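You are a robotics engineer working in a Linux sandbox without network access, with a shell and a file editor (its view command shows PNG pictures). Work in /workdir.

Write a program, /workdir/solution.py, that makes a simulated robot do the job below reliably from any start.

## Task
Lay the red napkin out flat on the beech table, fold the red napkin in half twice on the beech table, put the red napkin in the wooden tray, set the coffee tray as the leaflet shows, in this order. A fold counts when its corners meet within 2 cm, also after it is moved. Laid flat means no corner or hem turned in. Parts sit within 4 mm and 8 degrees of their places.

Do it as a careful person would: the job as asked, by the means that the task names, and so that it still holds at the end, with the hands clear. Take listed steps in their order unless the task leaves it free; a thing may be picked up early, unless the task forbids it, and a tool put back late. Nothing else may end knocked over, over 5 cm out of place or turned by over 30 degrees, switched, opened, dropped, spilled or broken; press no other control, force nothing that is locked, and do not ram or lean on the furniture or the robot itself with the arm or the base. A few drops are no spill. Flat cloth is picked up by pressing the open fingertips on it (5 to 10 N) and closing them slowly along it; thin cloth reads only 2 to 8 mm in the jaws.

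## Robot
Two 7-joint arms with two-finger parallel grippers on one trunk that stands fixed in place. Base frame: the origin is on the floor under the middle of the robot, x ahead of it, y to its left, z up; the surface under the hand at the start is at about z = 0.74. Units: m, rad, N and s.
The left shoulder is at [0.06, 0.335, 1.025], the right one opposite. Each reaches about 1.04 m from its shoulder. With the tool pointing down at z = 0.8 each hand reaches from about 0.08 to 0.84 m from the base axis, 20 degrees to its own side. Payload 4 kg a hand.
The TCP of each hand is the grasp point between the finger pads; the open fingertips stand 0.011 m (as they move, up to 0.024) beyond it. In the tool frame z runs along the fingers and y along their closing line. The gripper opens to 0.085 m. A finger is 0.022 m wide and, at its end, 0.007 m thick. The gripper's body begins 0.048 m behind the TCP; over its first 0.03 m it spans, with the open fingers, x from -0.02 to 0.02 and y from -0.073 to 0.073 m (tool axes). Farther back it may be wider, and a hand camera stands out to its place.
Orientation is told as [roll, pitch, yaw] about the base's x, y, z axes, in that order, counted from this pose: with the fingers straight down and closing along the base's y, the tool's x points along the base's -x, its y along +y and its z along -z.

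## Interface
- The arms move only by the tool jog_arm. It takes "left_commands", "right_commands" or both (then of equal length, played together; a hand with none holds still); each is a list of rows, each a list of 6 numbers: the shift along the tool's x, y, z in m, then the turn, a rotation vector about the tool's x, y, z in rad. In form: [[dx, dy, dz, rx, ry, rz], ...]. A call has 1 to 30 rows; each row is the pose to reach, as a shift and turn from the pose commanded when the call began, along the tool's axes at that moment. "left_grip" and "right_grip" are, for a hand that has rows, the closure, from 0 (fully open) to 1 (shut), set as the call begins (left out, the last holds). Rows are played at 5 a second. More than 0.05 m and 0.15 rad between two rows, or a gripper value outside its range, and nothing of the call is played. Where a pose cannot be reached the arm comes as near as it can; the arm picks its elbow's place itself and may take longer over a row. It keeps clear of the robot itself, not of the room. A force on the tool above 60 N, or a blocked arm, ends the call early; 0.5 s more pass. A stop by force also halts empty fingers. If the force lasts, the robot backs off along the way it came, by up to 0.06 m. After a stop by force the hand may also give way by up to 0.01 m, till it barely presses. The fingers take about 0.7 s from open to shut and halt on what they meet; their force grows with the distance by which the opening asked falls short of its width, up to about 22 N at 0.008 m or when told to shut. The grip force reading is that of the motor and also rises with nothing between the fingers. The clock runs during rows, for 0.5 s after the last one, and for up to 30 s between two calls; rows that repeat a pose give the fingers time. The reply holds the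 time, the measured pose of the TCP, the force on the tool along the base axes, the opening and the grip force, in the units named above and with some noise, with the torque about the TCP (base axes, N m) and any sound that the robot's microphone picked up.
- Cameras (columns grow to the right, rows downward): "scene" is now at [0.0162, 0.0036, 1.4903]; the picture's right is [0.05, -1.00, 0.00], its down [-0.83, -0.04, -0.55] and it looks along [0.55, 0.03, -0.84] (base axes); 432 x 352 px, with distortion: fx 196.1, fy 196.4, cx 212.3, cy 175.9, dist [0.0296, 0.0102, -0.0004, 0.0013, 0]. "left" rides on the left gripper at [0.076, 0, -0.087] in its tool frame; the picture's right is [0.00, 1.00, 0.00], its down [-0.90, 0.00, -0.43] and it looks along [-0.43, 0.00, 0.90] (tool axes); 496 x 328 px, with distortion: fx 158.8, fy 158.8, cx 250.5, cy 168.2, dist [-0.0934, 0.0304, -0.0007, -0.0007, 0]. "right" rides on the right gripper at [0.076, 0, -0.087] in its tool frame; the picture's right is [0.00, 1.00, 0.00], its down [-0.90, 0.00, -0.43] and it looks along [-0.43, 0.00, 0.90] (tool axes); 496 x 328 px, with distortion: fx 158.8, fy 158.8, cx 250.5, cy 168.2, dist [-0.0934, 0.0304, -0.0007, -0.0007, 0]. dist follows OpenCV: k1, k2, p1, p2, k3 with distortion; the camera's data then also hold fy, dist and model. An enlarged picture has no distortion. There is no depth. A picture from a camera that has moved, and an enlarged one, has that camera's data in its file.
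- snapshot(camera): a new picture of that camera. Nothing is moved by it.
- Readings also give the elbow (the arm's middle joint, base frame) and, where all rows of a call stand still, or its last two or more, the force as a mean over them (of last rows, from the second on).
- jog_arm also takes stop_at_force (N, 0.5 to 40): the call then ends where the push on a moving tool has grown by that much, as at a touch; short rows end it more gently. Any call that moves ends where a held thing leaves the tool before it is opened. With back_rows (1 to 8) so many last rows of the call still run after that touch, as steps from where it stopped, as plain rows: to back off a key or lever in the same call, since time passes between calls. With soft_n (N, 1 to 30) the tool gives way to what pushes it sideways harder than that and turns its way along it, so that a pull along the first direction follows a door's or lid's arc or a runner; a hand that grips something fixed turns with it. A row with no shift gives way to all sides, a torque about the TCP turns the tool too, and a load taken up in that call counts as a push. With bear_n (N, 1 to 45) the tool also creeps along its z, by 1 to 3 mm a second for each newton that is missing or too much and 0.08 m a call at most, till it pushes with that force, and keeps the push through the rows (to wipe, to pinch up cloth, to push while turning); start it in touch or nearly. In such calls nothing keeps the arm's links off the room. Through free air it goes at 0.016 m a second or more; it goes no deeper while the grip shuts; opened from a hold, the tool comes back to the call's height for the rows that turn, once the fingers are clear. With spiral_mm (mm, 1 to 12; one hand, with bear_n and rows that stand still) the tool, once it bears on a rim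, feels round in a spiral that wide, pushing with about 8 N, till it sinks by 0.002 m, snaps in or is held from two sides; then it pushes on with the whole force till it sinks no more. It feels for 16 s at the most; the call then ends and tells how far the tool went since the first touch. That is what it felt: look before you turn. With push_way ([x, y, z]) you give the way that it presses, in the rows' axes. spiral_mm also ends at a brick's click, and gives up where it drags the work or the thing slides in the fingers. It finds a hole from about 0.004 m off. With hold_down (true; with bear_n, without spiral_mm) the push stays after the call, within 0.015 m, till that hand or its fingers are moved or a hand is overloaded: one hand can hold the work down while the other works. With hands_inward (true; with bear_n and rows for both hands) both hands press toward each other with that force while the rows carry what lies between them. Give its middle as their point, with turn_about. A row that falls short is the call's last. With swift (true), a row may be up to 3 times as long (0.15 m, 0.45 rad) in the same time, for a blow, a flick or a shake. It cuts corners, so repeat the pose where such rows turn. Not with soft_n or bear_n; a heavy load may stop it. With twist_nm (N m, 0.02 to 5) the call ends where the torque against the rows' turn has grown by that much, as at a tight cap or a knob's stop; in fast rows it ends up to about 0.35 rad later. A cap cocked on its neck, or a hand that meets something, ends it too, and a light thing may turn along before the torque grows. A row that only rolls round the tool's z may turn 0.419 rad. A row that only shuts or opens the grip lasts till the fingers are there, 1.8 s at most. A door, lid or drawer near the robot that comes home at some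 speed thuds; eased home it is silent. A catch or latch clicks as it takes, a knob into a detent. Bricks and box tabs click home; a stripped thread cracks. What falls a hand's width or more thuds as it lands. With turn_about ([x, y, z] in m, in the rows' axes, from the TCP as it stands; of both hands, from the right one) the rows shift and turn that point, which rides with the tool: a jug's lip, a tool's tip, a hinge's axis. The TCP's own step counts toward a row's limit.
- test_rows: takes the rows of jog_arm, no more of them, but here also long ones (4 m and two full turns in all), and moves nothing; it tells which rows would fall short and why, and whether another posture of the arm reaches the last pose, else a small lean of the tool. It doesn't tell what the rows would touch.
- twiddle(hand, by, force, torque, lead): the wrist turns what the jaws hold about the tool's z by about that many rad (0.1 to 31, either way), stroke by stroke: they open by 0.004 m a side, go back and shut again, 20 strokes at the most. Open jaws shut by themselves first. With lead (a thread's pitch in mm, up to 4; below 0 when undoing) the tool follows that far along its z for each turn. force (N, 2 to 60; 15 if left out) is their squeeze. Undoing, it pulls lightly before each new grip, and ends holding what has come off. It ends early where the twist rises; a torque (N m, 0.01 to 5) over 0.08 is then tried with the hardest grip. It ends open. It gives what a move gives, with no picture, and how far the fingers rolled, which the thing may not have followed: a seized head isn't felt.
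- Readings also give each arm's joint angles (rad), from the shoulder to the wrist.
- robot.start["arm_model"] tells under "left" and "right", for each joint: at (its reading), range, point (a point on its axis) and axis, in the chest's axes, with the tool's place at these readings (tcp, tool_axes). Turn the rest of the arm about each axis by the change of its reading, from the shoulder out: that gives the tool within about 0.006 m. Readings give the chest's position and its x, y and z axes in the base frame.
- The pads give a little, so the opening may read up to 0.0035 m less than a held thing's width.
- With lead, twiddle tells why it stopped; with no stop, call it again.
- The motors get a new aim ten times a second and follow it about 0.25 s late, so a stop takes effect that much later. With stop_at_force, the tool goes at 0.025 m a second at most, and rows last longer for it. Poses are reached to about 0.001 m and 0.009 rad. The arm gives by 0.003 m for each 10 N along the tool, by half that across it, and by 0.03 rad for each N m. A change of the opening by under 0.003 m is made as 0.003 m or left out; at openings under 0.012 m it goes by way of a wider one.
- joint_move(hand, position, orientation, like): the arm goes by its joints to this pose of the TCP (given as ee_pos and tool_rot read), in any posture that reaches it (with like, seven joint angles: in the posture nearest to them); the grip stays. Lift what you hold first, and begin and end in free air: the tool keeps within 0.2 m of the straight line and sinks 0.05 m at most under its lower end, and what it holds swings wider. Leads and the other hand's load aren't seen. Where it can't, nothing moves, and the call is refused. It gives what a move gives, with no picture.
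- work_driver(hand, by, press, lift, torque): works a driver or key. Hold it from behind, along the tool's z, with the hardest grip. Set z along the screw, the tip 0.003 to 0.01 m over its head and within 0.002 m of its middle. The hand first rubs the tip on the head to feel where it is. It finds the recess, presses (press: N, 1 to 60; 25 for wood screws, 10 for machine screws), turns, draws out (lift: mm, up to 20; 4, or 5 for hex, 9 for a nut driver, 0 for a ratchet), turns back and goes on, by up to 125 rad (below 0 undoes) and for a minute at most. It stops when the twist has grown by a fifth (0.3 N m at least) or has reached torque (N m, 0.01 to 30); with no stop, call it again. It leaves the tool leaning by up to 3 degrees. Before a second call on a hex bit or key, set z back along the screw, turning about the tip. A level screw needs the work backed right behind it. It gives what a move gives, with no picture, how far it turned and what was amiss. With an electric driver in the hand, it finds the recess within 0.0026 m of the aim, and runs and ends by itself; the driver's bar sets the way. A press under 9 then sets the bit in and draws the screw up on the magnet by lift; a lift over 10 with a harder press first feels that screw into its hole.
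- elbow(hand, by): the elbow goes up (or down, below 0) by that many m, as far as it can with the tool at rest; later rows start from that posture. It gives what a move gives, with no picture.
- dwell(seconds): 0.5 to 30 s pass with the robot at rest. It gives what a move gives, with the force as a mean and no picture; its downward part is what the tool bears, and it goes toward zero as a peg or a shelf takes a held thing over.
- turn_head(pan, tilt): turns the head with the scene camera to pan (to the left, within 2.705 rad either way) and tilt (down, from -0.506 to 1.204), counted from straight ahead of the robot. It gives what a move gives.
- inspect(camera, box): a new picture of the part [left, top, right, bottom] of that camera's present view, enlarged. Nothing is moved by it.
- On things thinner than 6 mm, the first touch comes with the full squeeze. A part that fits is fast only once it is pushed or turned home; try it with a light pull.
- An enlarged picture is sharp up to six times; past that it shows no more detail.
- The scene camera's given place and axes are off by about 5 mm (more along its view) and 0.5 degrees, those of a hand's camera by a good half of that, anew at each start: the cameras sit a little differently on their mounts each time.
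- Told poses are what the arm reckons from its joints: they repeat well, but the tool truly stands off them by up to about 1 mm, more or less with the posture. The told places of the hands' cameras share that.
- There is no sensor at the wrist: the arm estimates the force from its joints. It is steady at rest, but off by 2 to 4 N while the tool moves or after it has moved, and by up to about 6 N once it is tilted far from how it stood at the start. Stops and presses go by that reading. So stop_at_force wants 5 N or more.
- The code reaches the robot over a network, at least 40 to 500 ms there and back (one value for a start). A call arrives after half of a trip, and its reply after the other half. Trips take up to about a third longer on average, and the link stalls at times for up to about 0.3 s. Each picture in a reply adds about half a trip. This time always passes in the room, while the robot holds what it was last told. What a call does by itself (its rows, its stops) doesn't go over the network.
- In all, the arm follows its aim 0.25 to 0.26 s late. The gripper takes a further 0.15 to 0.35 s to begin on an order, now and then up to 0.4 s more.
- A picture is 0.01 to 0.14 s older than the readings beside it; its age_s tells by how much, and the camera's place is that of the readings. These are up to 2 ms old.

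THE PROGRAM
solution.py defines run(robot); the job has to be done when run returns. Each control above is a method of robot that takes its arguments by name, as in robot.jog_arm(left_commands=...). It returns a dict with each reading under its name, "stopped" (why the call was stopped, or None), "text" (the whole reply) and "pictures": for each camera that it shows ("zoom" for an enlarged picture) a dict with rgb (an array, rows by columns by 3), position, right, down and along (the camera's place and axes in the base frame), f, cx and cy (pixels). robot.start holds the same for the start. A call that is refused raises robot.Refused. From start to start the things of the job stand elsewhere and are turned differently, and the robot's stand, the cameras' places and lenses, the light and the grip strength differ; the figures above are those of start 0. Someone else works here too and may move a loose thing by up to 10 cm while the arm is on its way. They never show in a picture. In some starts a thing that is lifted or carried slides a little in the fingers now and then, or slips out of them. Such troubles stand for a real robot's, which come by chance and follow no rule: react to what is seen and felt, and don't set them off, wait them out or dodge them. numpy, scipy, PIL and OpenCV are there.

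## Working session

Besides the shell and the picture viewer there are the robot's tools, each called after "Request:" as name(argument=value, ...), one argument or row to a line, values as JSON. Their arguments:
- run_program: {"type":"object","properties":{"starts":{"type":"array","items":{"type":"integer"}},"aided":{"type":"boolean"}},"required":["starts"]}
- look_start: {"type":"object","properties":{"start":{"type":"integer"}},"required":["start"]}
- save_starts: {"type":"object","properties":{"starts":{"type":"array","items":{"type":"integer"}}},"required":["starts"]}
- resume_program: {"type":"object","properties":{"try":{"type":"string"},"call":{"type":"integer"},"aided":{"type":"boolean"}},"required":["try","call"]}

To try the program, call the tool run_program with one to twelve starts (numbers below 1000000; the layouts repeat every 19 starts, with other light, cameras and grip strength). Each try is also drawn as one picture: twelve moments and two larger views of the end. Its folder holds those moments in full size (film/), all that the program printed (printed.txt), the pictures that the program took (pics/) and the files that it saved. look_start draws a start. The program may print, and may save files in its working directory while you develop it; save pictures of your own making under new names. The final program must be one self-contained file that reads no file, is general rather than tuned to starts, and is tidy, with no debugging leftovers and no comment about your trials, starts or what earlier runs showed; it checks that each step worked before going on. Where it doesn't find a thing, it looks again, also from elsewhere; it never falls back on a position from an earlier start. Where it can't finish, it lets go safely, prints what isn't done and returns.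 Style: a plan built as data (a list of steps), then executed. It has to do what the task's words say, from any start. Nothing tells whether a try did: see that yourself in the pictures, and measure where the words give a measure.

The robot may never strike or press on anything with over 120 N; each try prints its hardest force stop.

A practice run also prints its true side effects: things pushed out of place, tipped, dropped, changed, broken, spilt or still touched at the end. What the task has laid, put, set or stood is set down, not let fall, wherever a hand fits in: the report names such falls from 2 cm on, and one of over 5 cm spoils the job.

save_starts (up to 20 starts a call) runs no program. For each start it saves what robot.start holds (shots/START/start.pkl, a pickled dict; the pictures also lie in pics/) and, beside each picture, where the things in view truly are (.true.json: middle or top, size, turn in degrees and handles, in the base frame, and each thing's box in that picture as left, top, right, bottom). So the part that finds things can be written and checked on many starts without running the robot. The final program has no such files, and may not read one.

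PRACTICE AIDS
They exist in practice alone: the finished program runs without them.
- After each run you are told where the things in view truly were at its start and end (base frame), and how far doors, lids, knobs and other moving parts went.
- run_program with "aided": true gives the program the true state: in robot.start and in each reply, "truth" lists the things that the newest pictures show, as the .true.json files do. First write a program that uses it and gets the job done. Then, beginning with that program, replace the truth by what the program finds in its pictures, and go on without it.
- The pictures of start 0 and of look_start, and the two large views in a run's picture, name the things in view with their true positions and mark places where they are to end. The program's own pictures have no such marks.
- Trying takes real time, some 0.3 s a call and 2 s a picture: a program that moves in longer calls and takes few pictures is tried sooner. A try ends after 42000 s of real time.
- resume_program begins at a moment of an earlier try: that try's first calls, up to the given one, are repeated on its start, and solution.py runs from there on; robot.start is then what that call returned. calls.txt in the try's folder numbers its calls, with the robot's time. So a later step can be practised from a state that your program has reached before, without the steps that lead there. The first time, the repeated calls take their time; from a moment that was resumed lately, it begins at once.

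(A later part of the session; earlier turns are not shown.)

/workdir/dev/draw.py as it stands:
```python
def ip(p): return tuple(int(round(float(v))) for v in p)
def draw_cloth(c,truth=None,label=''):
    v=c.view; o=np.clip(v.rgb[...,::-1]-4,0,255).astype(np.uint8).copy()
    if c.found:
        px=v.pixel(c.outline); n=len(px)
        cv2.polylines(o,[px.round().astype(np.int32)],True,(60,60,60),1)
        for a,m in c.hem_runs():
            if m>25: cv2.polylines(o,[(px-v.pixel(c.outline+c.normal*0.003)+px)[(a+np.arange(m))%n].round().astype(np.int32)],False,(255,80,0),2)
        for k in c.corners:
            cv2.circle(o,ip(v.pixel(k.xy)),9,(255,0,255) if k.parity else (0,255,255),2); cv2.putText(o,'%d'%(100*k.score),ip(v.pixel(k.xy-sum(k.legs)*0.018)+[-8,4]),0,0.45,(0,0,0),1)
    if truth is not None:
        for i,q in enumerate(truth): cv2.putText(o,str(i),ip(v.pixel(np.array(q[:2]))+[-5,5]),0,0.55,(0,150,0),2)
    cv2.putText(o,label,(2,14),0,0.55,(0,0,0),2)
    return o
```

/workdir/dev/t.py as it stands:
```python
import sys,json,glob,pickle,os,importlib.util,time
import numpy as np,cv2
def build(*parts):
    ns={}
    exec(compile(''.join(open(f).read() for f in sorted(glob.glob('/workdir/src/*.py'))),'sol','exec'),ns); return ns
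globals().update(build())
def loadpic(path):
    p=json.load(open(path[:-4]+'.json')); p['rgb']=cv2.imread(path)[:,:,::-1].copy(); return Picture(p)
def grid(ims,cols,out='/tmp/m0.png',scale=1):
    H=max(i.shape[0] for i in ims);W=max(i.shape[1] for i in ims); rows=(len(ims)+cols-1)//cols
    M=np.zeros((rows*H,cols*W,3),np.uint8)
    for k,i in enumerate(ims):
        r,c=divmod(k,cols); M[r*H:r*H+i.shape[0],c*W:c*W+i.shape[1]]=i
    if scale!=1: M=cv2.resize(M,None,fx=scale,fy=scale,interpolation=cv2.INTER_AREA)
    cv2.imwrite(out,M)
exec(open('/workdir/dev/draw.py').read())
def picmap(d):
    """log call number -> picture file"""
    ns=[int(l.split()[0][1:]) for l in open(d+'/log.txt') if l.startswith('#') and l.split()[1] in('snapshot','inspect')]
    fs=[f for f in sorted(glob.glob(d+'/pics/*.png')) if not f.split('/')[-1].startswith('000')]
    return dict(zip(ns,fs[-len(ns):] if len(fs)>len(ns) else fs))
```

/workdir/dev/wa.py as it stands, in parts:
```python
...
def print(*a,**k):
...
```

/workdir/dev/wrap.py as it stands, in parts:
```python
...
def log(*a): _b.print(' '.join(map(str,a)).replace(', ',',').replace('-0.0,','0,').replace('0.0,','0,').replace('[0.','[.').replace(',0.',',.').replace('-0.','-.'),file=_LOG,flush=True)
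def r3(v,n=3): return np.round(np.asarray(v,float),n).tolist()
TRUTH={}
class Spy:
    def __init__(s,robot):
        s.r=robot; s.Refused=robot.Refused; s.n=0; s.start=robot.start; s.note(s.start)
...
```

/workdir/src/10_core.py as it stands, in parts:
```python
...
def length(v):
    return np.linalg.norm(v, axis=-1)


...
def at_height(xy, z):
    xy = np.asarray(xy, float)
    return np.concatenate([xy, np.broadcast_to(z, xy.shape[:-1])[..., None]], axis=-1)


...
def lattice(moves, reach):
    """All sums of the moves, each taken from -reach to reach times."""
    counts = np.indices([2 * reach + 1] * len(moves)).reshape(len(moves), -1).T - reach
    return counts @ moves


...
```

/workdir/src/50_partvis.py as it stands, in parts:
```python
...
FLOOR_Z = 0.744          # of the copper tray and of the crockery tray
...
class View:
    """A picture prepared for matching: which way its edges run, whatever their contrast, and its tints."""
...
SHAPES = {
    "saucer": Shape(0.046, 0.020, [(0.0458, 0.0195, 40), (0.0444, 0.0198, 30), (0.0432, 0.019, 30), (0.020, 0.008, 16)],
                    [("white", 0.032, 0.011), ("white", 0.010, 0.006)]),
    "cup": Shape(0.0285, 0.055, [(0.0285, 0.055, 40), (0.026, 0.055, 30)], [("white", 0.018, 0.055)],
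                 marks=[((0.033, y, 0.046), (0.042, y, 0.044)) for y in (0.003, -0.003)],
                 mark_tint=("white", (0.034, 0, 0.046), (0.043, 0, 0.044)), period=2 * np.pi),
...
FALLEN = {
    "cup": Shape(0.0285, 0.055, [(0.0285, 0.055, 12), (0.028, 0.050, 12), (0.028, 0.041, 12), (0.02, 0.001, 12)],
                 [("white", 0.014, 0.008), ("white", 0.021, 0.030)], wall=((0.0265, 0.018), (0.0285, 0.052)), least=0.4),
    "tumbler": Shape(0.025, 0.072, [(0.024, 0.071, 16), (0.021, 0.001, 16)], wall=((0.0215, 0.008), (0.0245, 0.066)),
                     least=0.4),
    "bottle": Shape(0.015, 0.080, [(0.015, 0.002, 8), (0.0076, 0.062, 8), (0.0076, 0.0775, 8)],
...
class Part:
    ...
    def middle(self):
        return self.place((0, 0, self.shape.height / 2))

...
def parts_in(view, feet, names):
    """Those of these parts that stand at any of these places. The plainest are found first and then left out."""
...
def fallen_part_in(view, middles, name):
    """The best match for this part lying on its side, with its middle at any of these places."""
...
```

```bash
cd /workdir; for s in 27 35; do echo == $s; awk '/^TOPPLE/{f++} f==1' runs/040_start$s/log.txt | grep -v "snapshot\|inspect" | head -62 | cut -c1-330 | sed "s/'name': //; s/ F\[/ F[/; s/'swift': True/sw/; s/'right_grip'/g/" ; done
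```

```text
== 27
TOPPLE bottle 3.90550793908936 [.493,-.453,.795,0,-.95,-.855]
#167 jog_ 2 {sw,g: 0.51} t 338.4  R [.493,-.452,.9] [0,0,-.86] F[0,-2.0,2.0] gap 0.0416 q[-1.0,1.1,-1.5,1.7,1.1,1.5,1.6]
#168 jog_ 3 {} t 340.0  R [.494,-.451,.862] [0,0,-.86] F[-1.0,-3.0,2.0] gap 0.0416 q[-1.0,1.1,-1.5,1.7,1.1,1.4,1.6]
  fit 1 2 bottle sc0.71 tilt0 err[-.2,.2,.0] turn-1 Ttilt0
#170 jog_ 13 {'stop_at_force': 8} t 344.2  R [.493,-.452,.804] [0,0,-.86] F[-1.0,-3.0,1.0] gap 0.0416 q[-1.0,1.2,-1.4,1.8,1.2,1.3,1.6]
#171 jog_ 3 {g: 0.79} t 346.2  R [.493,-.452,.804] [0,0,-.86] F[-1.0,-3.0,1.0] gap 0.0297 q[-1.0,1.2,-1.4,1.8,1.2,1.3,1.6]
PICK bottle True 0.0297
#172 jog_ 12 {} t 349.7  R [.493,-.452,.876] [.01,-.95,-.86] F[-2.0,-3.0,-.0] gap 0.0297 q[-.5,1.0,-1.0,2.4,1.9,1.6,.4]
#173 jog_ 8 {} t 352.2  R [.494,-.452,.795] [0,-.95,-.85] F[0,-4.0,1.0] gap 0.0297 q[-.4,1.2,-.9,2.4,2.1,1.7,.2]
#174 jog_ 3 {g: 0.39} t 354.5  R [.494,-.452,.795] [0,-.95,-.85] F[0,-4.0,2.0] gap 0.0515 q[-.4,1.2,-.9,2.4,2.1,1.7,.2]
#175 jog_ 9 {} t 357.4  R [.467,-.422,.904] [0,-.95,-.85] F[-1.0,0,2.0] gap 0.0515 q[-.4,.8,-1.1,2.4,1.7,1.6,.3]
#176 jog_ 7 {sw} t 360.5  R [.42,-.419,1.03] [0,0,-1.57] F[0,-2.0,-.0] gap 0.0515 q[-1.2,.7,-1.6,1.7,.7,1.5,1.1]
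#177 jog_ 4 {sw,g: 0.0} t 362.9  R [.508,-.438,.979] [0,0,-1.57] F[-1.0,-2.0,4.0] gap 0.0851 q[-.9,.8,-1.4,1.5,.8,1.5,1.1]
OVER [.508,-.388] ['saucer sc0.75 tilt0 err[.8,.5,.0] turn+0 Ttilt0','dish sc0.80 tilt0 err[3.5,1.0,.0] turn+0 Ttilt0','cup sc0.71 tilt0 err[-9.8,-.2,3.0] turn-115 Ttilt11','lid sc0.66 tilt0 err[-.5,.5,.0] turn+0 Ttilt0','tumbler sc0.60 tilt0 err[.8,-.5,.0] turn+0 Ttilt0']
#179 jog_ 3 {sw,g: 0.0} t 366.5  R [.494,-.502,.98] [0,0,-1.57] F[0,-3.0,1.0] gap 0.0851 q[-1.1,.9,-1.4,1.5,.8,1.5,1.2]
OVER [.493,-.453] ['saucer sc0.61 tilt0 err[1.2,-3.3,.0] turn+0 Ttilt0','dish sc0.78 tilt0 err[3.5,-.5,.0] turn+0 Ttilt0','cup sc0.71 tilt0 err[-11.0,0,3.0] turn-115 Ttilt11','lid sc0.73 tilt0 err[0,1.0,.0] turn+0 Ttilt0','tumbler sc0.49 tilt0 err[-100.5,-62.8,.0] turn+0 Ttilt0']
#181 jog_ 3 {sw,g: 0.0} t 370.1  R [.494,-.503,.98] [0,0,-1.57] F[0,-3.0,1.0] gap 0.0851 q[-1.1,.9,-1.4,1.5,.8,1.5,1.2]
#183 jog_ 3 {sw,g: 0.0} t 374.2  R [.497,-.506,.91] [0,0,-1.57] F[-3.0,-4.0,1.0] gap 0.0851 q[-1.1,1.0,-1.4,1.6,.9,1.4,1.2]
#185 jog_ 2 {sw} t 376.4  R [.497,-.436,.91] [0,0,-1.57] F[-1.0,-2.0,2.0] gap 0.0851 q[-1.0,.9,-1.4,1.7,.9,1.3,1.0]
  fit 2 5 bottle sc0.54 tilt89 err[26.2,-29.1,22.5] turn-90 Ttilt90
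FALLEN bottle ('0.54',[.499,-.457,.761],[-.66,.75,.02]) {'lemon cologne bottle','centre': [.499,-.458,.759],'size': [.03,.03,.08],'yaw': -138.0,'tilt': 90,'foot_top_z': [.738,.78]}
PRINT bottle fallen 90 real 4033
#187 jog_ 4 {sw,g: 0.36} t 380.5  R [.462,-.415,.9] [0,-.85,-.84] F[1.0,-3.0,3.0] gap 0.0545 q[-.4,.7,-1.0,2.4,1.7,1.3,.4]
#188 jog_ 5 {} t 382.4  R [.462,-.416,.81] [0,-.85,-.85] F[-3.0,-3.0,2.0] gap 0.0545 q[-.2,1.0,-.8,2.4,1.9,1.5,.2]
  fit 1 2 bottle sc0.19 tilt89 err[24.0,-28.3,22.5] turn-90 Ttilt90
PICK bottle False 0.0545
#190 jog_ 2 {} t 384.5  R [.462,-.415,.889] [0,-.84,-.85] F[0,-3.0,.0] gap 0.0545 q[-.3,.7,-1.0,2.4,1.7,1.4,.4]
#191 jog_ 5 {sw,g: 0.0} t 387.2  R [.533,-.43,.98] [0,0,-1.04] F[-2.0,-4.0,3.0] gap 0.0851 q[-.9,.9,-1.5,1.4,.9,1.6,1.6]
OVER [.508,-.388] ['saucer sc0.74 tilt0 err[.2,-.5,.0] turn+0 Ttilt0','dish sc0.79 tilt0 err[3.0,1.0,.0] turn+0 Ttilt0','cup sc0.68 tilt0 err[-10,-.2,3.0] turn-115 Ttilt11','lid sc0.63 tilt0 err[-1.0,.5,.0] turn+0 Ttilt0','tumbler sc0.51 tilt0 err[.2,-.3,.0] turn+0 Ttilt0']
#193 jog_ 3 {sw,g: 0.0} t 390.9  R [.524,-.5,.98] [0,0,-1.05] F[-1.0,-2.0,3.0] gap 0.0851 q[-1.0,1.0,-1.5,1.4,1.0,1.6,1.7]
OVER [.499,-.457] ['saucer sc0.70 tilt0 err[-.1,-.9,.0] turn+0 Ttilt0','dish sc0.76 tilt0 err[3.1,-.7,.0] turn+0 Ttilt0','cup sc0.71 tilt0 err[-11.1,-1.2,3.0] turn-115 Ttilt11','lid sc0.72 tilt0 err[-.4,.3,.0] turn+0 Ttilt0','tumbler sc0.47 tilt0 err[112.9,-102.4,.0] turn+0 Ttilt0']
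#195 jog_ 3 {sw,g: 0.0} t 394.8  R [.524,-.5,.98] [0,0,-1.05] F[-1.0,-2.0,3.0] gap 0.0851 q[-1.0,1.0,-1.5,1.4,1.0,1.6,1.7]
#197 jog_ 3 {sw,g: 0.0} t 398.6  R [.523,-.5,.909] [0,0,-1.05] F[-1.0,-2.0,1.0] gap 0.0851 q[-1.0,1.0,-1.4,1.5,1.0,1.5,1.6]
#199 jog_ 2 {sw} t 400.6  R [.488,-.44,.91] [0,0,-1.05] F[-3.0,-2.0,1.0] gap 0.0851 q[-1.0,1.0,-1.5,1.7,1.0,1.4,1.5]
  fit 2 5 bottle sc0.57 tilt88 err[26.5,-29.2,22.3] turn-90 Ttilt90
FALLEN bottle ('0.57',[.499,-.457,.761],[-.67,.74,.03]) {'lemon cologne bottle','centre': [.499,-.458,.759],'size': [.03,.03,.08],'yaw': -138.0,'tilt': 90,'foot_top_z': [.738,.78]}
PRINT bottle fallen 90 real 4117
#201 jog_ 4 {sw,g: 0.36} t 404.9  R [.462,-.416,.9] [0,-.84,-.84] F[-3.0,-4.0,2.0] gap 0.0545 q[-.4,.7,-1.0,2.4,1.7,1.3,.4]
#202 jog_ 4 {} t 406.7  R [.462,-.416,.81] [0,-.84,-.84] F[-2.0,-4.0,1.0] gap 0.0545 q[-.2,1.0,-.8,2.4,1.9,1.5,.2]
  fit 1 2 bottle sc0.21 tilt88 err[22.2,-25.7,22.3] turn-90 Ttilt90
PICK bottle False 0.0545
#204 jog_ 2 {} t 408.8  R [.462,-.416,.89] [0,-.84,-.84] F[-4.0,-2.0,2.0] gap 0.0545 q[-.4,.7,-1.0,2.4,1.7,1.3,.4]
#205 jog_ 5 {sw,g: 0.0} t 411.6  R [.533,-.43,.979] [0,0,-1.04] F[-2.0,-3.0,.0] gap 0.0851 q[-.9,.9,-1.5,1.4,.9,1.6,1.6]
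OVER [.508,-.388] ['saucer sc0.73 tilt0 err[0,-.8,.0] turn+0 Ttilt0','dish sc0.80 tilt0 err[3.0,.7,.0] turn+0 Ttilt0','cup sc0.72 tilt0 err[-9.8,-.5,3.0] turn-115 Ttilt11','lid sc0.60 tilt0 err[-.8,1.0,.0] turn+0 Ttilt0','tumbler sc0.52 tilt0 err[.2,-.5,.0] turn+0 Ttilt0']
#207 jog_ 3 {sw,g: 0.0} t 415.3  R [.524,-.501,.98] [0,0,-1.04] F[-1.0,-4.0,2.0] gap 0.0851 q[-1.0,.9,-1.5,1.4,.9,1.6,1.7]
OVER [.499,-.457] ['saucer sc0.71 tilt0 err[.4,-1.2,.0] turn+0 Ttilt0','dish sc0.77 tilt0 err[2.9,-1.7,.0] turn+0 Ttilt0','cup sc0.67 tilt0 err[-11.1,-1.0,3.0] turn-115 Ttilt11','lid sc0.72 tilt0 err[-.1,.5,.0] turn+0 Ttilt0','tumbler sc0.47 tilt0 err[112.4,-101.0,.0] turn+0 Ttilt0']
#209 jog_ 3 {sw,g: 0.0} t 418.8  R [.523,-.5,.98] [0,0,-1.04] F[-1.0,-4.0,1.0] gap 0.0851 q[-1.0,.9,-1.5,1.4,.9,1.6,1.7]
#211 jog_ 3 {sw,g: 0.0} t 422.7  R [.523,-.5,.909] [0,0,-1.04] F[-2.0,-4.0,3.0] gap 0.0851 q[-1.0,1.0,-1.4,1.5,1.0,1.5,1.7]
#213 jog_ 2 {sw} t 424.8  R [.488,-.439,.909] [0,0,-1.04] F[0,-3.0,1.0] gap 0.0851 q[-1.0,1.0,-1.5,1.7,1.0,1.4,1.5]
  fit 2 5 bottle sc0.59 tilt89 err[26.3,-29.3,22.5] turn-90 Ttilt90
FALLEN bottle ('0.59',[.498,-.458,.761],[-.67,.74,.02]) {'lemon cologne bottle','centre': [.499,-.458,.759],'size': [.03,.03,.08],'yaw': -138.0,'tilt': 90,'foot_top_z': [.738,.78]}
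PRINT bottle fallen 90 real 4224
#215 jog_ 4 {sw,g: 0.36} t 429.0  R [.462,-.416,.9] [0,-.85,-.83] F[-4.0,-2.0,.0] gap 0.0545 q[-.4,.7,-1.0,2.4,1.7,1.3,.4]
#216 jog_ 5 {} t 431.1  R [.461,-.416,.81] [0,-.85,-.83] F[-2.0,-5.0,3.0] gap 0.0545 q[-.2,1.0,-.8,2.5,1.9,1.5,.1]
  fit 1 2 bottle sc0.17 tilt89 err[17.8,-21.0,22.5] turn-90 Ttilt90
PICK bottle False 0.0545
#218 jog_ 2 {} t 433.5  R [.462,-.416,.89] [0,-.85,-.84] F[-3.0,-4.0,2.0] gap 0.0545 q[-.3,.7,-.9,2.4,1.7,1.3,.4]
#219 jog_ 5 {sw,g: 0.0} t 436.4  R [.533,-.43,.979] [.01,0,-1.04] F[0,-2.0,1.0] gap 0.0851 q[-.9,.9,-1.5,1.4,.9,1.6,1.6]
OVER [.508,-.388] ['saucer sc0.74 tilt0 err[.2,-.5,.0] turn+0 Ttilt0','dish sc0.78 tilt0 err[3.0,.7,.0] turn+0 Ttilt0','cup sc0.70 tilt0 err[-10.3,-.2,3.0] turn-115 Ttilt11','lid sc0.62 tilt0 err[-.5,.7,.0] turn+0 Ttilt0','tumbler sc0.53 tilt0 err[.5,-.3,.0] turn+0 Ttilt0']
#221 jog_ 4 {sw,g: 0.0} t 440.0  R [.629,-.523,.91] [0,0,-1.04] F[-1.0,-2.0,2.0] gap 0.0851 q[-.8,1.1,-1.3,1.1,1.1,1.6,1.9]
#223 jog_ 2 {sw} t 442.2  R [.594,-.462,.91] [0,0,-1.05] F[0,-4.0,-.0] gap 0.0851 q[-.8,1.1,-1.3,1.3,1.0,1.5,1.7]
  fit 2 2 cup sc0.75 tilt0 err[-4.8,-1.2,3.0] turn-115 Ttilt11
== 35
TOPPLE tumbler 1.18086310014247 [.491,-.269,.806,0,-.95,-.611]
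#203 jog_ 2 {sw,g: 0.25} t 374.2  R [.491,-.27,.898] [0,0,-.61] F[-1.0,1.0,2.0] gap 0.064 q[-.6,.8,-1.2,1.7,.8,1.2,1.7]
#204 jog_ 3 {} t 375.5  R [.491,-.269,.851] [0,0,-.61] F[1.0,1.0,2.0] gap 0.064 q[-.5,.8,-1.1,1.8,.9,1.1,1.6]
  fit 1 2 tumbler sc0.55 tilt0 err[.5,.7,.0] turn-2 Ttilt0
#206 jog_ 10 {'stop_at_force': 8} t 378.4  R [.49,-.269,.809] [0,0,-.61] F[1.0,0,.0] gap 0.064 q[-.5,.9,-1.0,1.8,.9,1.0,1.6]
#207 jog_ 3 {g: 0.58} t 380.2  R [.49,-.269,.81] [0,0,-.61] F[1.0,1.0,1.0] gap 0.0485 q[-.5,.9,-1.0,1.8,.9,1.0,1.6]
PICK tumbler True 0.0485
#208 jog_ 12 {} t 383.3  R [.491,-.27,.886] [.01,-.95,-.61] F[4.0,0,-2.0] gap 0.0485 q[.3,.7,-.5,2.3,1.7,1.2,.3]
#209 jog_ 8 {} t 385.6  R [.49,-.27,.805] [0,-.95,-.61] F[3.0,-1.0,-1.0] gap 0.0485 q[.4,.9,-.4,2.3,1.8,1.3,.0]
#210 jog_ 3 {g: 0.13} t 387.4  R [.491,-.269,.805] [0,-.95,-.61] F[4.0,0,-2.0] gap 0.074 q[.4,.9,-.4,2.3,1.8,1.3,.0]
#211 jog_ 9 {} t 389.9  R [.457,-.246,.915] [0,-.95,-.62] F[2.0,2.0,-3.0] gap 0.074 q[.4,.6,-.6,2.3,1.5,1.3,.3]
#212 jog_ 8 {sw} t 392.8  R [.42,-.421,1.029] [0,.01,-1.57] F[1.0,2.0,.0] gap 0.074 q[-1.2,.6,-1.5,1.7,.6,1.4,1.2]
#213 jog_ 4 {sw,g: 0.0} t 394.8  R [.569,-.408,.978] [0,0,-1.57] F[1.0,1.0,-.0] gap 0.0851 q[-.7,.8,-1.2,1.3,.8,1.5,1.2]
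OVER [.569,-.358] ['saucer sc0.65 tilt0 err[-1.7,-2.0,3.0] turn-174 Ttilt7','dish sc0.81 tilt0 err[1.5,.7,.0] turn-2 Ttilt0','cup sc0.77 tilt0 err[-.7,3.2,.0] turn-2 Ttilt0','lid sc0.65 tilt0 err[-1.5,.2,.0] turn-2 Ttilt0','bottle sc0.62 tilt0 err[-1.0,1.2,.0] turn-2 Ttilt0','tumbler sc0.54 tilt0 err[-100.5,-25.0,13.0] turn+44 T
#215 jog_ 4 {sw,g: 0.0} t 398.4  R [.395,-.351,.908] [0,0,-1.57] F[1.0,1.0,-.0] gap 0.0851 q[-1.0,.6,-1.3,2.0,.7,1.1,.9]
#217 jog_ 2 {sw} t 399.7  R [.395,-.28,.908] [0,0,-1.57] F[1.0,1.0,1.0] gap 0.0851 q[-.7,.6,-1.3,2.0,.7,1.0,.7]
  fit 2 2 tumbler sc0.18 tilt0 err[-101.0,-29.8,13.0] turn+44 Ttilt87
  fit 2 5 tumbler sc0.20 tilt0 err[-100.8,-29.9,10.0] turn+44 Ttilt87
CLOSE tumbler None None
#219 jog_ 4 {sw,g: 0.0} t 401.5  R [.491,-.32,.978] [0,0,-1.57] F[-1.0,1.0,1.0] gap 0.0851 q[-.7,.7,-1.3,1.6,.7,1.3,.9]
OVER [.491,-.269] ['saucer sc0.79 tilt0 err[-.5,1.2,3.0] turn-174 Ttilt7','dish sc0.72 tilt0 err[-.5,3.5,.0] turn-2 Ttilt0','cup sc0.75 tilt0 err[-2.4,4.7,.0] turn-2 Ttilt0']
#221 jog_ 3 {sw,g: 0.0} t 404.6  R [.491,-.32,.978] [0,0,-1.57] F[0,1.0,1.0] gap 0.0851 q[-.7,.7,-1.3,1.6,.7,1.3,.9]
#223 jog_ 4 {sw,g: 0.0} t 408.1  R [.523,-.46,.908] [0,0,-1.57] F[1.0,2.0,2.0] gap 0.0851 q[-.9,.9,-1.2,1.6,.8,1.3,1.2]
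#225 jog_ 2 {sw} t 409.5  R [.523,-.389,.908] [0,0,-1.57] F[1.0,0,1.0] gap 0.0851 q[-.8,.8,-1.2,1.6,.8,1.3,1.0]
  fit 2 5 tumbler sc0.42 tilt81 err[66.6,-136.7,5.9] turn-44 Ttilt87
FALLEN tumbler ('0.42',[.526,-.416,.743],[-.98,-.13,.16]) {'small water tumbler','centre': [.495,-.275,.767],'size': [.05,.048,.072],'yaw': -124.0,'tilt': 87,'foot_top_z': [.731,.803]}
PRINT tumbler fallen 87 real 5449
#227 jog_ 5 {sw,g: 0.15} t 413.6  R [.476,-.423,.899] [.01,.71,-3.0] F[2.0,-1.0,-.0] gap 0.0722 q[-1.1,.4,-.7,2.4,.5,-.2,.1]
#228 jog_ 5 {} t 415.3  R [.476,-.423,.795] [.01,.71,-3.0] F[3.0,-1.0,.0] gap 0.0722 q[-.8,.8,-.4,2.5,.3,-.7,.4]
  fit 1 2 tumbler sc0.19 tilt81 err[58.8,-136.7,5.9] turn-44 Ttilt87
PICK tumbler False 0.0722
#230 jog_ 2 {} t 416.7  R [.476,-.423,.876] [.01,.71,-3.0] F[2.0,0,-1.0] gap 0.0722 q[-1.0,.5,-.6,2.5,.4,-.4,.2]
#231 jog_ 8 {sw} t 420.4  R [.42,-.421,1.028] [0,0,-1.57] F[0,1.0,-.0] gap 0.0722 q[-1.2,.5,-1.4,1.7,.5,1.4,1.3]
#232 jog_ 4 {sw,g: 0.0} t 422.3  R [.57,-.408,.978] [0,0,-1.57] F[-1.0,0,1.0] gap 0.0851 q[-.7,.8,-1.2,1.3,.7,1.5,1.2]
OVER [.569,-.358] ['saucer sc0.65 tilt0 err[-1.7,-2.5,3.0] turn-174 Ttilt7','dish sc0.80 tilt0 err[1.5,.7,.0] turn-2 Ttilt0','cup sc0.77 tilt0 err[-.7,3.7,.0] turn-2 Ttilt0','lid sc0.66 tilt0 err[-1.2,-.2,.0] turn-2 Ttilt0','bottle sc0.63 tilt0 err[-.8,1.0,.0] turn-2 Ttilt0','tumbler sc0.54 tilt0 err[-100.8,-25.5,13.0] turn-44 T
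#234 jog_ 4 {sw,g: 0.0} t 426.1  R [.394,-.351,.909] [0,0,-1.57] F[1.0,2.0,.0] gap 0.0851 q[-1.0,.6,-1.3,2.0,.7,1.0,.9]
#236 jog_ 2 {sw} t 427.4  R [.394,-.281,.908] [0,0,-1.57] F[0,0,1.0] gap 0.0851 q[-.7,.6,-1.3,2.0,.7,1.0,.7]
  fit 2 2 tumbler sc0.18 tilt0 err[-107.0,-32.5,13.0] turn-44 Ttilt87
  fit 2 5 tumbler sc0.20 tilt1 err[-105.9,-31.7,14.0] turn-44 Ttilt87
CLOSE tumbler None None
#238 jog_ 5 {sw,g: 0.0} t 429.4  R [.526,-.468,.978] [0,.01,-1.57] F[0,2.0,-.0] gap 0.0851 q[-.9,.8,-1.2,1.4,.7,1.4,1.3]
OVER [.526,-.416] ['dish sc0.80 tilt0 err[-.2,-2.4,.0] turn-2 Ttilt0','cup sc0.75 tilt0 err[-.8,1.5,.0] turn-2 Ttilt0','lid sc0.74 tilt0 err[-1.7,.1,.0] turn-2 Ttilt0','bottle sc0.87 tilt0 err[-1.4,.8,.0] turn-2 Ttilt0','tumbler sc0.44 tilt0 err[-110.7,-39.9,13.0] turn-44 Ttilt87']
#240 jog_ 4 {sw,g: 0.0} t 432.7  R [.384,-.366,.908] [0,0,-1.57] F[-1.0,1.0,-.0] gap 0.0851 q[-1.0,.6,-1.3,2.1,.7,1.0,.9]
#242 jog_ 2 {sw} t 434.0  R [.384,-.296,.909] [0,0,-1.57] F[0,0,-1.0] gap 0.0851 q[-.8,.6,-1.3,2.1,.6,1.0,.8]
  fit 2 2 tumbler sc0.17 tilt0 err[-109.4,-30.9,13.0] turn-44 Ttilt87
  fit 2 5 tumbler sc0.21 tilt4 err[-107.8,-35.2,11.9] turn-44 Ttilt87
CLOSE tumbler None None
#244 jog_ 5 {sw,g: 0.0} t 436.1  R [.527,-.467,.978] [0,.01,-1.57] F[0,0,.0] gap 0.0851 q[-.9,.8,-1.2,1.4,.7,1.4,1.3]
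#246 jog_ 4 {sw,g: 0.0} t 439.7  R [.378,-.499,.908] [0,0,-1.57] F[2.0,1.0,-.0] gap 0.0851 q[-1.3,.7,-1.3,2.0,.8,1.1,1.3]
#248 jog_ 2 {sw} t 441.0  R [.378,-.429,.908] [0,0,-1.57] F[0,0,-.0] gap 0.0851 q[-1.2,.6,-1.3,2.0,.7,1.1,1.1]
  fit 2 5 tumbler sc0.42 tilt98 err[-88.3,-156.1,62.8] turn+121 Ttilt87
FALLEN tumbler ('0.42',[.371,-.431,.789],[-.99,-.01,-.13]) {'small water tumbler','centre': [.495,-.275,.767],'size': [.05,.048,.072],'yaw': -124.0,'tilt': 87,'foot_top_z': [.731,.803]}
PRINT tumbler fallen 87 real 5596
#250 jog_ 7 {sw,g: 0.15} t 445.3  R [.323,-.433,.902] [.03,.96,-2.6] F[2.0,-2.0,1.0] gap 0.0722 q[-2.2,1.3,-1.5,2.5,.9,.4,.6]
     ['right hand out of reach,approached as far as the arm can: row 5 (row 5: joint 4 at its end (1 is at the shoulder); short by 0.013 m and 0.314 rad)']
#251 jog_ 6 {} t 446.2  R [.323,-.433,.901] [.03,.96,-2.6] F[2.0,-2.0,1.0] gap 0.0722 q[-2.2,1.3,-1.5,2.5,1.0,.4,.6]
     ['right hand out of reach,approached as far as the arm can: row 1 (row 1: joint 4 at its end (1 is at the shoulder); short by 0.02 m and 0.122 rad)']
  fit 1 2 tumbler sc0.18 tilt98 err[-93.6,-158.1,62.8] turn+121 Ttilt87
PICK tumbler False 0.0722
#253 jog_ 2 {} t 447.5  R [.322,-.434,.98] [.03,.96,-2.61] F[2.0,-2.0,-.0] gap 0.0722 q[-2.3,1.2,-1.9,2.4,.7,.6,.6]
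#254 jog_ 8 {sw} t 450.3  R [.42,-.421,1.03] [0,0,-1.57] F[0,0,.0] gap 0.0722 q[-1.2,.8,-1.8,1.7,.8,1.6,.9]
#255 jog_ 4 {sw,g: 0.0} t 452.3  R [.569,-.41,.981] [0,0,-1.57] F[-1.0,2.0,.0] gap 0.0851 q[-.8,1.0,-1.5,1.3,1.0,1.6,1.0]
```

```bash
cd /workdir; sed -n 1,270p src/50_partvis.py; awk '/^TOPPLE/{f++} f==1' runs/040_start45/log.txt | grep "^FALLEN\|^PICK\|^TOPP\|snapshot\|^OVER" | cut -c1-220 | head -30;  awk '/^TOPPLE/{f++} f==1' runs/040_start35/log.txt | grep "^FALLEN\|snapshot" | cut -c1-120 | head -30
```

```text
# ---------------------------------------------------------------- seeing the coffee things

FLOOR_Z = 0.744          # of the copper tray and of the crockery tray
FREEDOMS = np.diag([1, 1, 1, 25, 25, 0])[:5]     # three shifts, and two tilts that move a part about as far


def ramp(value, low, high):
    return np.clip((value - low) / (high - low), 0, 1)


def ring_of_points(radius, z, count):
    """Points round a level circle about the origin, and the circle's direction at each."""
    angles = np.linspace(0, 2 * np.pi, count, endpoint=False)
    return at_height(radius * unit(angles).T, z), at_height(unit(angles + np.pi / 2).T, 0.0)


def line_of_points(first, last, count=8):
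    return np.linspace(first, last, count), np.tile(direction(np.subtract(last, first)), (count, 1))


def joined(curves):
    return tuple(np.concatenate(part) for part in zip(*curves))


class View:
    """A picture prepared for matching: which way its edges run, whatever their contrast, and its tints."""

    def __init__(self, picture, blur=1.0):
        self.picture = picture
        image = cv2.GaussianBlur(np.log(picture.rgb.astype(np.float32) + 20), (0, 0), blur)
        down, right = np.gradient(image, axis=(0, 1))
        xx, yy, xy = (cv2.GaussianBlur((a * b).sum(axis=2), (0, 0), blur)
                      for a, b in ((right, right), (down, down), (right, down)))
        strength = 0.7 * (xx + yy) + 0.5 * cv2.GaussianBlur(xx + yy, (0, 0), 2.5 * blur) + (0.008 / blur) ** 2
        self.edges = (np.dstack([yy - xx, -2 * xy]) / strength[..., None]).astype(np.float32)
        rgb = cv2.GaussianBlur(picture.rgb.astype(np.float32), (0, 0), 0.7) + 4
        red, yellow = np.log(rgb[..., 0] / rgb[..., 1]), np.log(rgb[..., 1] / rgb[..., 2])
        self.tints = {"white": ramp(np.abs(red) + np.abs(yellow), 0.42, 0.26) * ramp(rgb[..., 1], 50, 90),
                      "pink": ramp(np.abs(yellow), 0.25, 0.12) * ramp(red, -0.2, -0.08),
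                      "brass": ramp(yellow, 0.45, 0.7) * ramp(red, 0.05, 0.2),
                      "lemon": ramp(yellow, 0.2, 0.45) * ramp(np.abs(red), 0.2, 0.12)}

    def edge_support(self, points, tangents):
        """For each point, up to about 1 if an edge runs through it along its tangent."""
        pixels = self.picture.project(points)
        x, y = np.moveaxis(self.picture.project(points + 0.001 * tangents) - pixels, -1, 0)
        edges = sample(self.edges, pixels)
        agreement = (edges[..., 0] * (x * x - y * y) + edges[..., 1] * 2 * x * y) / (x * x + y * y + 1e-9)
        return agreement * self.picture.holds(pixels)

    def blank(self, points):
        """Forget the edges of something known that lies within these points."""
        hull = cv2.convexHull(np.round(self.picture.project(points)).astype(np.int32))
        cv2.fillConvexPoly(self.edges, hull, (0, 0))

    def tint(self, name, points):
        pixels = self.picture.project(points)
        return sample(self.tints[name], pixels) * self.picture.holds(pixels)


class Shape:
    """A round part, measured from the middle of its foot."""

    def __init__(self, radius, height, circles, tints=(), wall=None, marks=(), mark_tint=None, marks_face=(0, 0, 1),
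                 period=None, least=0.6):
        self.radius, self.height, self.wall, self.period, self.least = radius, height, wall, period, least
        self.circles = joined(ring_of_points(r, z, count) for r, z, count in circles)
        self.tints = [(name, ring_of_points(r, z, 10)[0]) for name, r, z in tints]
        self.marks = joined(line_of_points(*mark) for mark in marks)
        self.mark_tint, self.marks_face = mark_tint, marks_face

    def side_lines(self, eyes):
        """The wall's two outlines as seen from these places."""
        (r0, z0), (r1, z1) = self.wall
        heights = np.linspace(z0, z1, 8)
        radii = np.interp(heights, (z0, z1), (r0, r1))
        radius_at_eye = r0 + (r1 - r0) * (eyes[:, 2] - z0) / (z1 - z0)
        aside = np.arccos(np.clip(radius_at_eye / (length(eyes[:, :2]) + 1e-6), -1, 1))
        curves = []
        for sense in (1, -1):
            outward = unit(np.arctan2(eyes[:, 1], eyes[:, 0]) + sense * aside).T[:, None]
            points = at_height(outward * radii[:, None], heights)
            curves.append((points, np.broadcast_to((points[:, -1:] - points[:, :1]) / (z1 - z0), points.shape)))
        return curves

    def match(self, feet, axes, views):
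        """How well the pictures bear out each of these poses: by outline, weighed down where the tints differ."""
        total = 0
        for view in views:
            curves = [tuple(np.broadcast_to(part, (len(feet), *part.shape)) for part in self.circles)]
            if self.wall:
                curves += self.side_lines(((view.picture.position - feet)[:, None] @ axes)[:, 0])
            points, tangents = (np.concatenate(part, axis=1) @ np.swapaxes(axes, -1, -2) for part in zip(*curves))
            score = view.edge_support(feet[:, None] + points, tangents).mean(axis=1)
            for name, probes in self.tints:
                share = view.tint(name, feet[:, None] + probes @ np.swapaxes(axes, -1, -2)).mean(axis=1)
                score = score * ramp(share, -0.1, 0.5)
            total = total + score / len(views)
        return total


SQUARE = ((1, 1), (-1, 1), (-1, -1), (1, -1), (1, 1))
SWEET = [(0.0095 * x, 0.0095 * y, 0.016) for x, y in SQUARE]
LABEL = [(0.0074 * x, -0.0153, 0.031 + 0.003 * z) for x, z in SQUARE]
SHAPES = {
    "saucer": Shape(0.046, 0.020, [(0.0458, 0.0195, 40), (0.0444, 0.0198, 30), (0.0432, 0.019, 30), (0.020, 0.008, 16)],
                    [("white", 0.032, 0.011), ("white", 0.010, 0.006)]),
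    "cup": Shape(0.0285, 0.055, [(0.0285, 0.055, 40), (0.026, 0.055, 30)], [("white", 0.018, 0.055)],
                 marks=[((0.033, y, 0.046), (0.042, y, 0.044)) for y in (0.003, -0.003)],
                 mark_tint=("white", (0.034, 0, 0.046), (0.043, 0, 0.044)), period=2 * np.pi),
    "tumbler": Shape(0.025, 0.072, [(0.024, 0.071, 40), (0.021, 0.001, 20)], wall=((0.0215, 0.008), (0.0245, 0.066)),
                     least=0.42),
    "dish": Shape(0.027, 0.027, [(0.0269, 0.027, 32), (0.0247, 0.027, 24)],
                  [("brass", 0.022, 0.026), ("pink", 0.005, 0.016)],
                  marks=itertools.pairwise(SWEET), period=np.pi / 2),
    "lid": Shape(0.0275, 0.046, [(0.027, 0.0066, 40), (0.0064, 0.040, 12)],
                 [("brass", 0.020, 0.018), ("brass", 0.010, 0.026)]),
    "bottle": Shape(0.015, 0.080, [(0.015, 0.052, 24), (0.0076, 0.0775, 24)], [("lemon", 0.012, 0.056)],
                    wall=((0.015, 0.012), (0.015, 0.048)), marks=itertools.pairwise(LABEL),
                    mark_tint=("white", (-0.0065, -0.0153, 0.031), (0.0065, -0.0153, 0.031)), marks_face=(0, -1, 0),
                    period=2 * np.pi),
}
# The tall parts as they show when they lie on their sides.
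FALLEN = {
    "cup": Shape(0.0285, 0.055, [(0.0285, 0.055, 12), (0.028, 0.050, 12), (0.028, 0.041, 12), (0.02, 0.001, 12)],
                 [("white", 0.014, 0.008), ("white", 0.021, 0.030)], wall=((0.0265, 0.018), (0.0285, 0.052)), least=0.4),
    "tumbler": Shape(0.025, 0.072, [(0.024, 0.071, 16), (0.021, 0.001, 16)], wall=((0.0215, 0.008), (0.0245, 0.066)),
                     least=0.4),
    "bottle": Shape(0.015, 0.080, [(0.015, 0.002, 8), (0.0076, 0.062, 8), (0.0076, 0.0775, 8)],
                    [("lemon", 0.009, 0.012), ("lemon", 0.009, 0.046), ("brass", 0.004, 0.070)],
                    wall=((0.015, 0.006), (0.015, 0.050)), least=0.35),
}


class Part:
    """Where one of the coffee things is: the middle of its foot, and its axes as a matrix's columns."""

    def __init__(self, name, foot, axes, score=0.0):
        self.name, self.foot, self.axes, self.score = name, np.array(foot, float), axes, score
        self.fallen = name in FALLEN and self.tilt > 0.8
        self.shape = (FALLEN if self.fallen else SHAPES)[name]

    @property
    def turn(self):
        return heading(self.axes[:, 0])

    @property
    def tilt(self):
        return float(np.arccos(min(self.axes[2, 2], 1.0)))

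    @property
    def middle(self):
        return self.place((0, 0, self.shape.height / 2))

    def place(self, local):
        return self.foot + np.asarray(local) @ self.axes.T

    def bounds(self, margin):
        """Points that a picture has to hold to show the part with this margin."""
        return self.place(np.concatenate([ring_of_points(self.shape.radius + margin, z, 12)[0]
                                          for z in (0.0, self.shape.height)]))

    def best_of(self, twists, views):
        """The part after the best matching of these shifts, and turns about its own axes at its top."""
        turns = Rotation.from_rotvec(twists[:, 3:] @ self.axes.T).as_matrix()
        pivot = self.place((0, 0, 0.9 * self.shape.height))
        feet, axes = pivot + twists[:, :3] + turns @ (self.foot - pivot), turns @ self.axes
        scores = self.shape.match(feet, axes, views)
        best = np.argmax(scores)
        return Part(self.name, feet[best], axes[best], float(scores[best]))

    def fitted(self, views, reach, free=2):
        """The pose near this one that matches best. Its first so many of x, y, z and two tilts may change."""
        part = self.best_of(lattice(FREEDOMS[:2] * 0.001, round(reach / 0.001)), views)
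        for step in (0.001, 0.0005, 0.00025):
            for _ in range(12):
                before, part = part.score, part.best_of(lattice(FREEDOMS[:free] * step, 1), views)
                if part.score < before + 1e-4:
                    break
        return part

    def fitted_freely(self, views):
        """The same for a pose that is only roughly known in all five."""
        part = self
        for step in (0.004, 0.003, 0.002):
            part = part.best_of(lattice(FREEDOMS * step, 3), views)
        return part.fitted(views, 0.001, free=5)

    def with_marks_found(self, views):
        """The part turned about its axis to where its marks show best, or None if they do not show."""
        shape = self.shape
        angles = np.radians(np.arange(-180, 180)) * shape.period / (2 * np.pi)
        axes = self.axes @ Rotation.from_rotvec(angles[:, None] * [0, 0, 1]).as_matrix()
        points, tangents = (part @ np.swapaxes(axes, -1, -2) for part in shape.marks)
        total = 0
        for view in views:
            facing = axes @ shape.marks_face @ direction(view.picture.position - self.foot) > 0.25
            scores = view.edge_support(self.foot + points, tangents).mean(axis=1) * facing
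            if shape.mark_tint:
                name, first, last = shape.mark_tint
                probes = self.foot + line_of_points(first, last)[0] @ np.swapaxes(axes, -1, -2)
                scores = scores * ramp(view.tint(name, probes).mean(axis=1), 0, 0.5)
            total = total + ndimage.gaussian_filter1d(scores, 2, mode="wrap")
        return Part(self.name, self.foot, axes[np.argmax(total)], self.score) if total.max() > 0.25 else None


def upright(turn):
    return Rotation.from_rotvec((0, 0, turn)).as_matrix()


def parts_in(view, feet, names):
    """Those of these parts that stand at any of these places. The plainest are found first and then left out."""
    found = {}
    for name in sorted(names, key=("saucer", "dish", "cup", "lid", "bottle", "tumbler").index):
        scores = SHAPES[name].match(feet, np.eye(3)[None], [view])
        part = Part(name, feet[np.argmax(scores)], np.eye(3)).fitted([view], 0.002)
        if part.score > SHAPES[name].least:
            found[name] = part
            view.blank(part.bounds(0.002))
    return found


def fallen_part_in(view, middles, name):
    """The best match for this part lying on its side, with its middle at any of these places."""
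    shape, options = FALLEN[name], []
    for turn in np.radians(np.arange(0, 360, 12)):
        axes = Rotation.from_euler("yz", (1.5, turn)).as_matrix()
        feet = middles - shape.height / 2 * axes[:, 2]
        scores = shape.match(feet, axes[None], [view])
        options.append(Part(name, feet[np.argmax(scores)], axes, scores.max()))
    return max(options, key=lambda part: part.score)


# For each part that stands on the copper tray: the middle of its ring, in the tray's axes, and the inner radius.
RINGS = {"saucer": ((-0.064, 0.0), 0.027), "tumbler": ((0.042, 0.036), 0.022),
         "dish": ((0.086, -0.024), 0.021), "bottle": ((0.016, -0.044), 0.016)}
TRAY_RIM = joined(line_of_points((sense * x0, sense * y0, FLOOR_Z), (sense * x1, sense * y1, FLOOR_Z), 9)
                  for sense in (1, -1) for inset in (0.001, 0.005)
                  for x0, y0, x1, y1 in ((-0.09, 0.075 - inset, 0.09, 0.075 - inset),
                                         (0.125 - inset, -0.04, 0.125 - inset, 0.04)))


def ring_in(picture, xy, radius, reach):
    """The middle of the ring near this place, found by its dark inner wall, or None."""
    step, margin = 0.0005, radius + 0.004
    view = TopView(picture, xy - margin - reach, xy + margin + reach, step, FLOOR_Z)
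    dark = cv2.morphologyEx(np.log(view.rgb[..., :2].sum(axis=2)), cv2.MORPH_BLACKHAT, np.ones((9, 9), np.uint8))
    half = int(margin / step)
    off = np.hypot(*np.mgrid[-half:half + 1, -half:half + 1]) * step - radius
    line, beside = (np.exp(-(off / width) ** 2) for width in (0.0008, 0.002))
    kernel = (line / line.sum() - beside / beside.sum()).astype(np.float32)
    response = cv2.matchTemplate(dark / (dark + 0.05) * view.seen, kernel, cv2.TM_CCORR)
    _, score, _, pixel = cv2.minMaxLoc(cv2.resize(response, None, fx=4, fy=4, interpolation=cv2.INTER_CUBIC))
    return view.place((np.array(pixel) + 0.5) / 4 - 0.5 + half) if score > 0.085 else None


def tray_in(view, tray, reach):
    """The pose within this reach of the copper tray's known one at which its rim shows best, and how well."""
    best = np.array([*tray.centre, tray.yaw])
    for step, count in ((0.004, round(reach / 0.004)), (0.002, 2), (0.0007, 2)):
        shifts = lattice(np.eye(2) * step, count)
        options = []
        for yaw in best[2] + 10 * step * np.arange(-min(count, 8), min(count, 8) + 1):
            points, tangents = (part @ upright(yaw).T for part in TRAY_RIM)
            scores = view.edge_support(at_height(best[:2] + shifts, 0.0)[:, None] + points, tangents).mean(axis=1)
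            options.append((scores.max(), *(best[:2] + shifts[np.argmax(scores)]), yaw))
        score, *best = max(options)
    return Box(best[:2], best[2], tray.size), score
TOPPLE bottle 0.7232824902538582 [.492,-.352,.795,0,.95,-2.409]
PICK bottle True 0.0296
#174 snapshot right
OVER [.518,-.305] ['saucer sc0.77 tilt0 err[-1.5,1.7,.0] turn+0 Ttilt0','dish sc0.80 tilt0 err[2.2,1.5,.0] turn+0 Ttilt0','cup sc0.77 tilt0 err[-1.3,1.6,.0] turn-64 Ttilt0','lid sc0.71 tilt0 err[-.5,2.0,.0] turn+0 Ttilt0
#176 snapshot right
OVER [.492,-.352] ['saucer sc0.62 tilt0 err[-1.5,-2.0,.0] turn+0 Ttilt0','dish sc0.78 tilt0 err[1.2,-.5,.0] turn+0 Ttilt0','cup sc0.76 tilt0 err[-2.8,-.2,.0] turn-64 Ttilt0','lid sc0.78 tilt0 err[-1.3,2.0,.0] turn+0 Ttil
#178 snapshot right
FALLEN bottle None {'name': 'lemon cologne bottle','centre': [.496,-.348,.759],'size': [.03,.03,.08],'yaw': -48.0,'tilt': 90,'foot_top_z': [.738,.78]}
#184 snapshot right
FALLEN bottle ('0.50',[.494,-.348,.759],[-.74,-.62,.25]) {'name': 'lemon cologne bottle','centre': [.496,-.348,.759],'size': [.03,.03,.08],'yaw': -48.0,'tilt': 90,'foot_top_z': [.738,.78]}
PICK bottle True 0.0299
#203 snapshot right
OVER [.518,-.305] ['saucer sc0.76 tilt0 err[-1.3,1.5,.0] turn+0 Ttilt0','dish sc0.79 tilt0 err[1.0,1.2,.0] turn-4 Ttilt0','cup sc0.75 tilt0 err[-1.8,.8,.0] turn-64 Ttilt0','lid sc0.73 tilt0 err[-1.8,1.2,.0] turn+0 Ttilt0
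#205 snapshot right
OVER [.52,-.105] ['saucer sc0.79 tilt0 err[-.7,1.3,.0] turn+0 Ttilt0','dish sc0.82 tilt0 err[0,6.0,.0] turn-4 Ttilt0','bottle sc0.80 tilt0 err[-1.7,1.0,4.0] turn-54 Ttilt0','tumbler sc0.47 tilt0 err[-90.5,25.8,.0] turn+0
#213 snapshot right
OVER [.518,-.305] ['saucer sc0.78 tilt0 err[-1.3,1.2,.0] turn+0 Ttilt0','dish sc0.76 tilt0 err[.2,1.2,.0] turn-4 Ttilt0','cup sc0.76 tilt0 err[-2.3,.6,.0] turn-64 Ttilt0','lid sc0.75 tilt0 err[-1.5,1.0,.0] turn+0 Ttilt0'
#214 snapshot right
#220 snapshot right
#222 snapshot right
FALLEN tumbler ('0.42',[.526,-.416,.743],[-.98,-.13,.16]) {'name': 'small water tumbler','centre': [.495,-.275,.767],'si
#233 snapshot right
#239 snapshot right
#245 snapshot right
FALLEN tumbler ('0.42',[.371,-.431,.789],[-.99,-.01,-.13]) {'name': 'small water tumbler','centre': [.495,-.275,.767],'s
#256 snapshot right
#262 snapshot right
#268 snapshot right
FALLEN tumbler None {'name': 'small water tumbler','centre': [.495,-.275,.767],'size': [.05,.048,.072],'yaw': -124.0,'ti
#274 snapshot right
FALLEN tumbler ('0.45',[.527,-.408,.758],[-.95,-.19,.26]) {'name': 'small water tumbler','centre': [.495,-.275,.767],'si
```

```bash
cd /workdir; cat > /tmp/ft.py <<'E'
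exec(open('/workdir/dev/t.py').read())
import re
for run in sorted(glob.glob('/workdir/runs/*')):
    try: L=open(run+'/log.txt').read().split('\n')
    except: continue
    idx=[i for i,l in enumerate(L) if l.startswith('FALLEN')]
    if not idx: continue
    pm=picmap(run)
    for i in idx:
        name=L[i].split()[1]; m=re.search(r"'centre': (\[[^\]]*\]).*'tilt': (\d+)",L[i])
        if not m or int(m[2])<60: continue
        c=np.array(eval(m[1])); n=[int(l.split()[0][1:]) for l in L[:i] if 'snapshot right' in l][-1]
        P=loadpic(pm[n]); xy=P.position[:2]+0.026*(P.position[:2]*0); xy=c[:2]+(0.01,0.01)
        if length(P.position[:2]-c[:2])>0.12: continue
        view=View(P,0.8); mids=at_height(xy+lattice(np.eye(2)*0.004,38),FLOOR_Z+FALLEN[name].radius)
        parts_in(view,mids-(0,0,FALLEN[name].radius),set(SHAPES)-{name})
        a=fallen_part_in(view,mids,name); b=fallen_part_in(view,mids[length(mids[:,:2]-c[:2])<0.012],name); d=fallen_part_in(view,mids[length(mids[:,:2]-xy)<0.06],name)
        print(run[-11:],n,name,'all %.2f err %.0f | true %.2f | near %.2f err %.0f'%(a.score,1000*length(a.middle[:2]-c[:2]),b.score,d.score,1000*length(d.middle[:2]-c[:2])),L[i].split()[2][:8],flush=True)
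E
timeout 400 python3 /tmp/ft.py
```

```text
040_start27 182 bottle all 0.29 err 6 | true 0.29 | near 0.29 err 6 ('0.54',
040_start27 196 bottle all 0.31 err 6 | true 0.31 | near 0.31 err 6 ('0.57',
040_start27 210 bottle all 0.29 err 6 | true 0.29 | near 0.29 err 6 ('0.59',
040_start32 217 bottle all 0.25 err 3 | true 0.25 | near 0.25 err 3 ('0.45',
040_start32 234 bottle all 0.28 err 3 | true 0.28 | near 0.28 err 3 ('0.44',
040_start32 248 bottle all 0.29 err 3 | true 0.29 | near 0.29 err 3 ('0.50',
040_start35 222 tumbler all 0.43 err 140 | true 0.30 | near 0.32 err 47 ('0.42',
040_start35 274 tumbler all 0.40 err 195 | true 0.29 | near 0.29 err 3 ('0.45',
040_start42 191 bottle all 0.18 err 3 | true 0.18 | near 0.18 err 3 ('0.52',
040_start45 178 bottle all 0.14 err 19 | true 0.11 | near 0.14 err 19 None
040_start45 184 bottle all 0.13 err 14 | true 0.10 | near 0.13 err 14 ('0.50',
040_start45 237 cup all 0.44 err 10 | true 0.44 | near 0.44 err 10 ('0.42',
040_start45 286 tumbler all 0.46 err 170 | true 0.33 | near 0.38 err 15 None
040_start45 292 tumbler all 0.43 err 170 | true 0.24 | near 0.33 err 15 None
040_start45 347 tumbler all 0.40 err 170 | true 0.23 | near 0.30 err 26 None
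040_start45 400 tumbler all 0.41 err 167 | true 0.24 | near 0.31 err 62 None
040_start49 208 bottle all 0.35 err 6 | true 0.35 | near 0.35 err 6 ('0.53',
```

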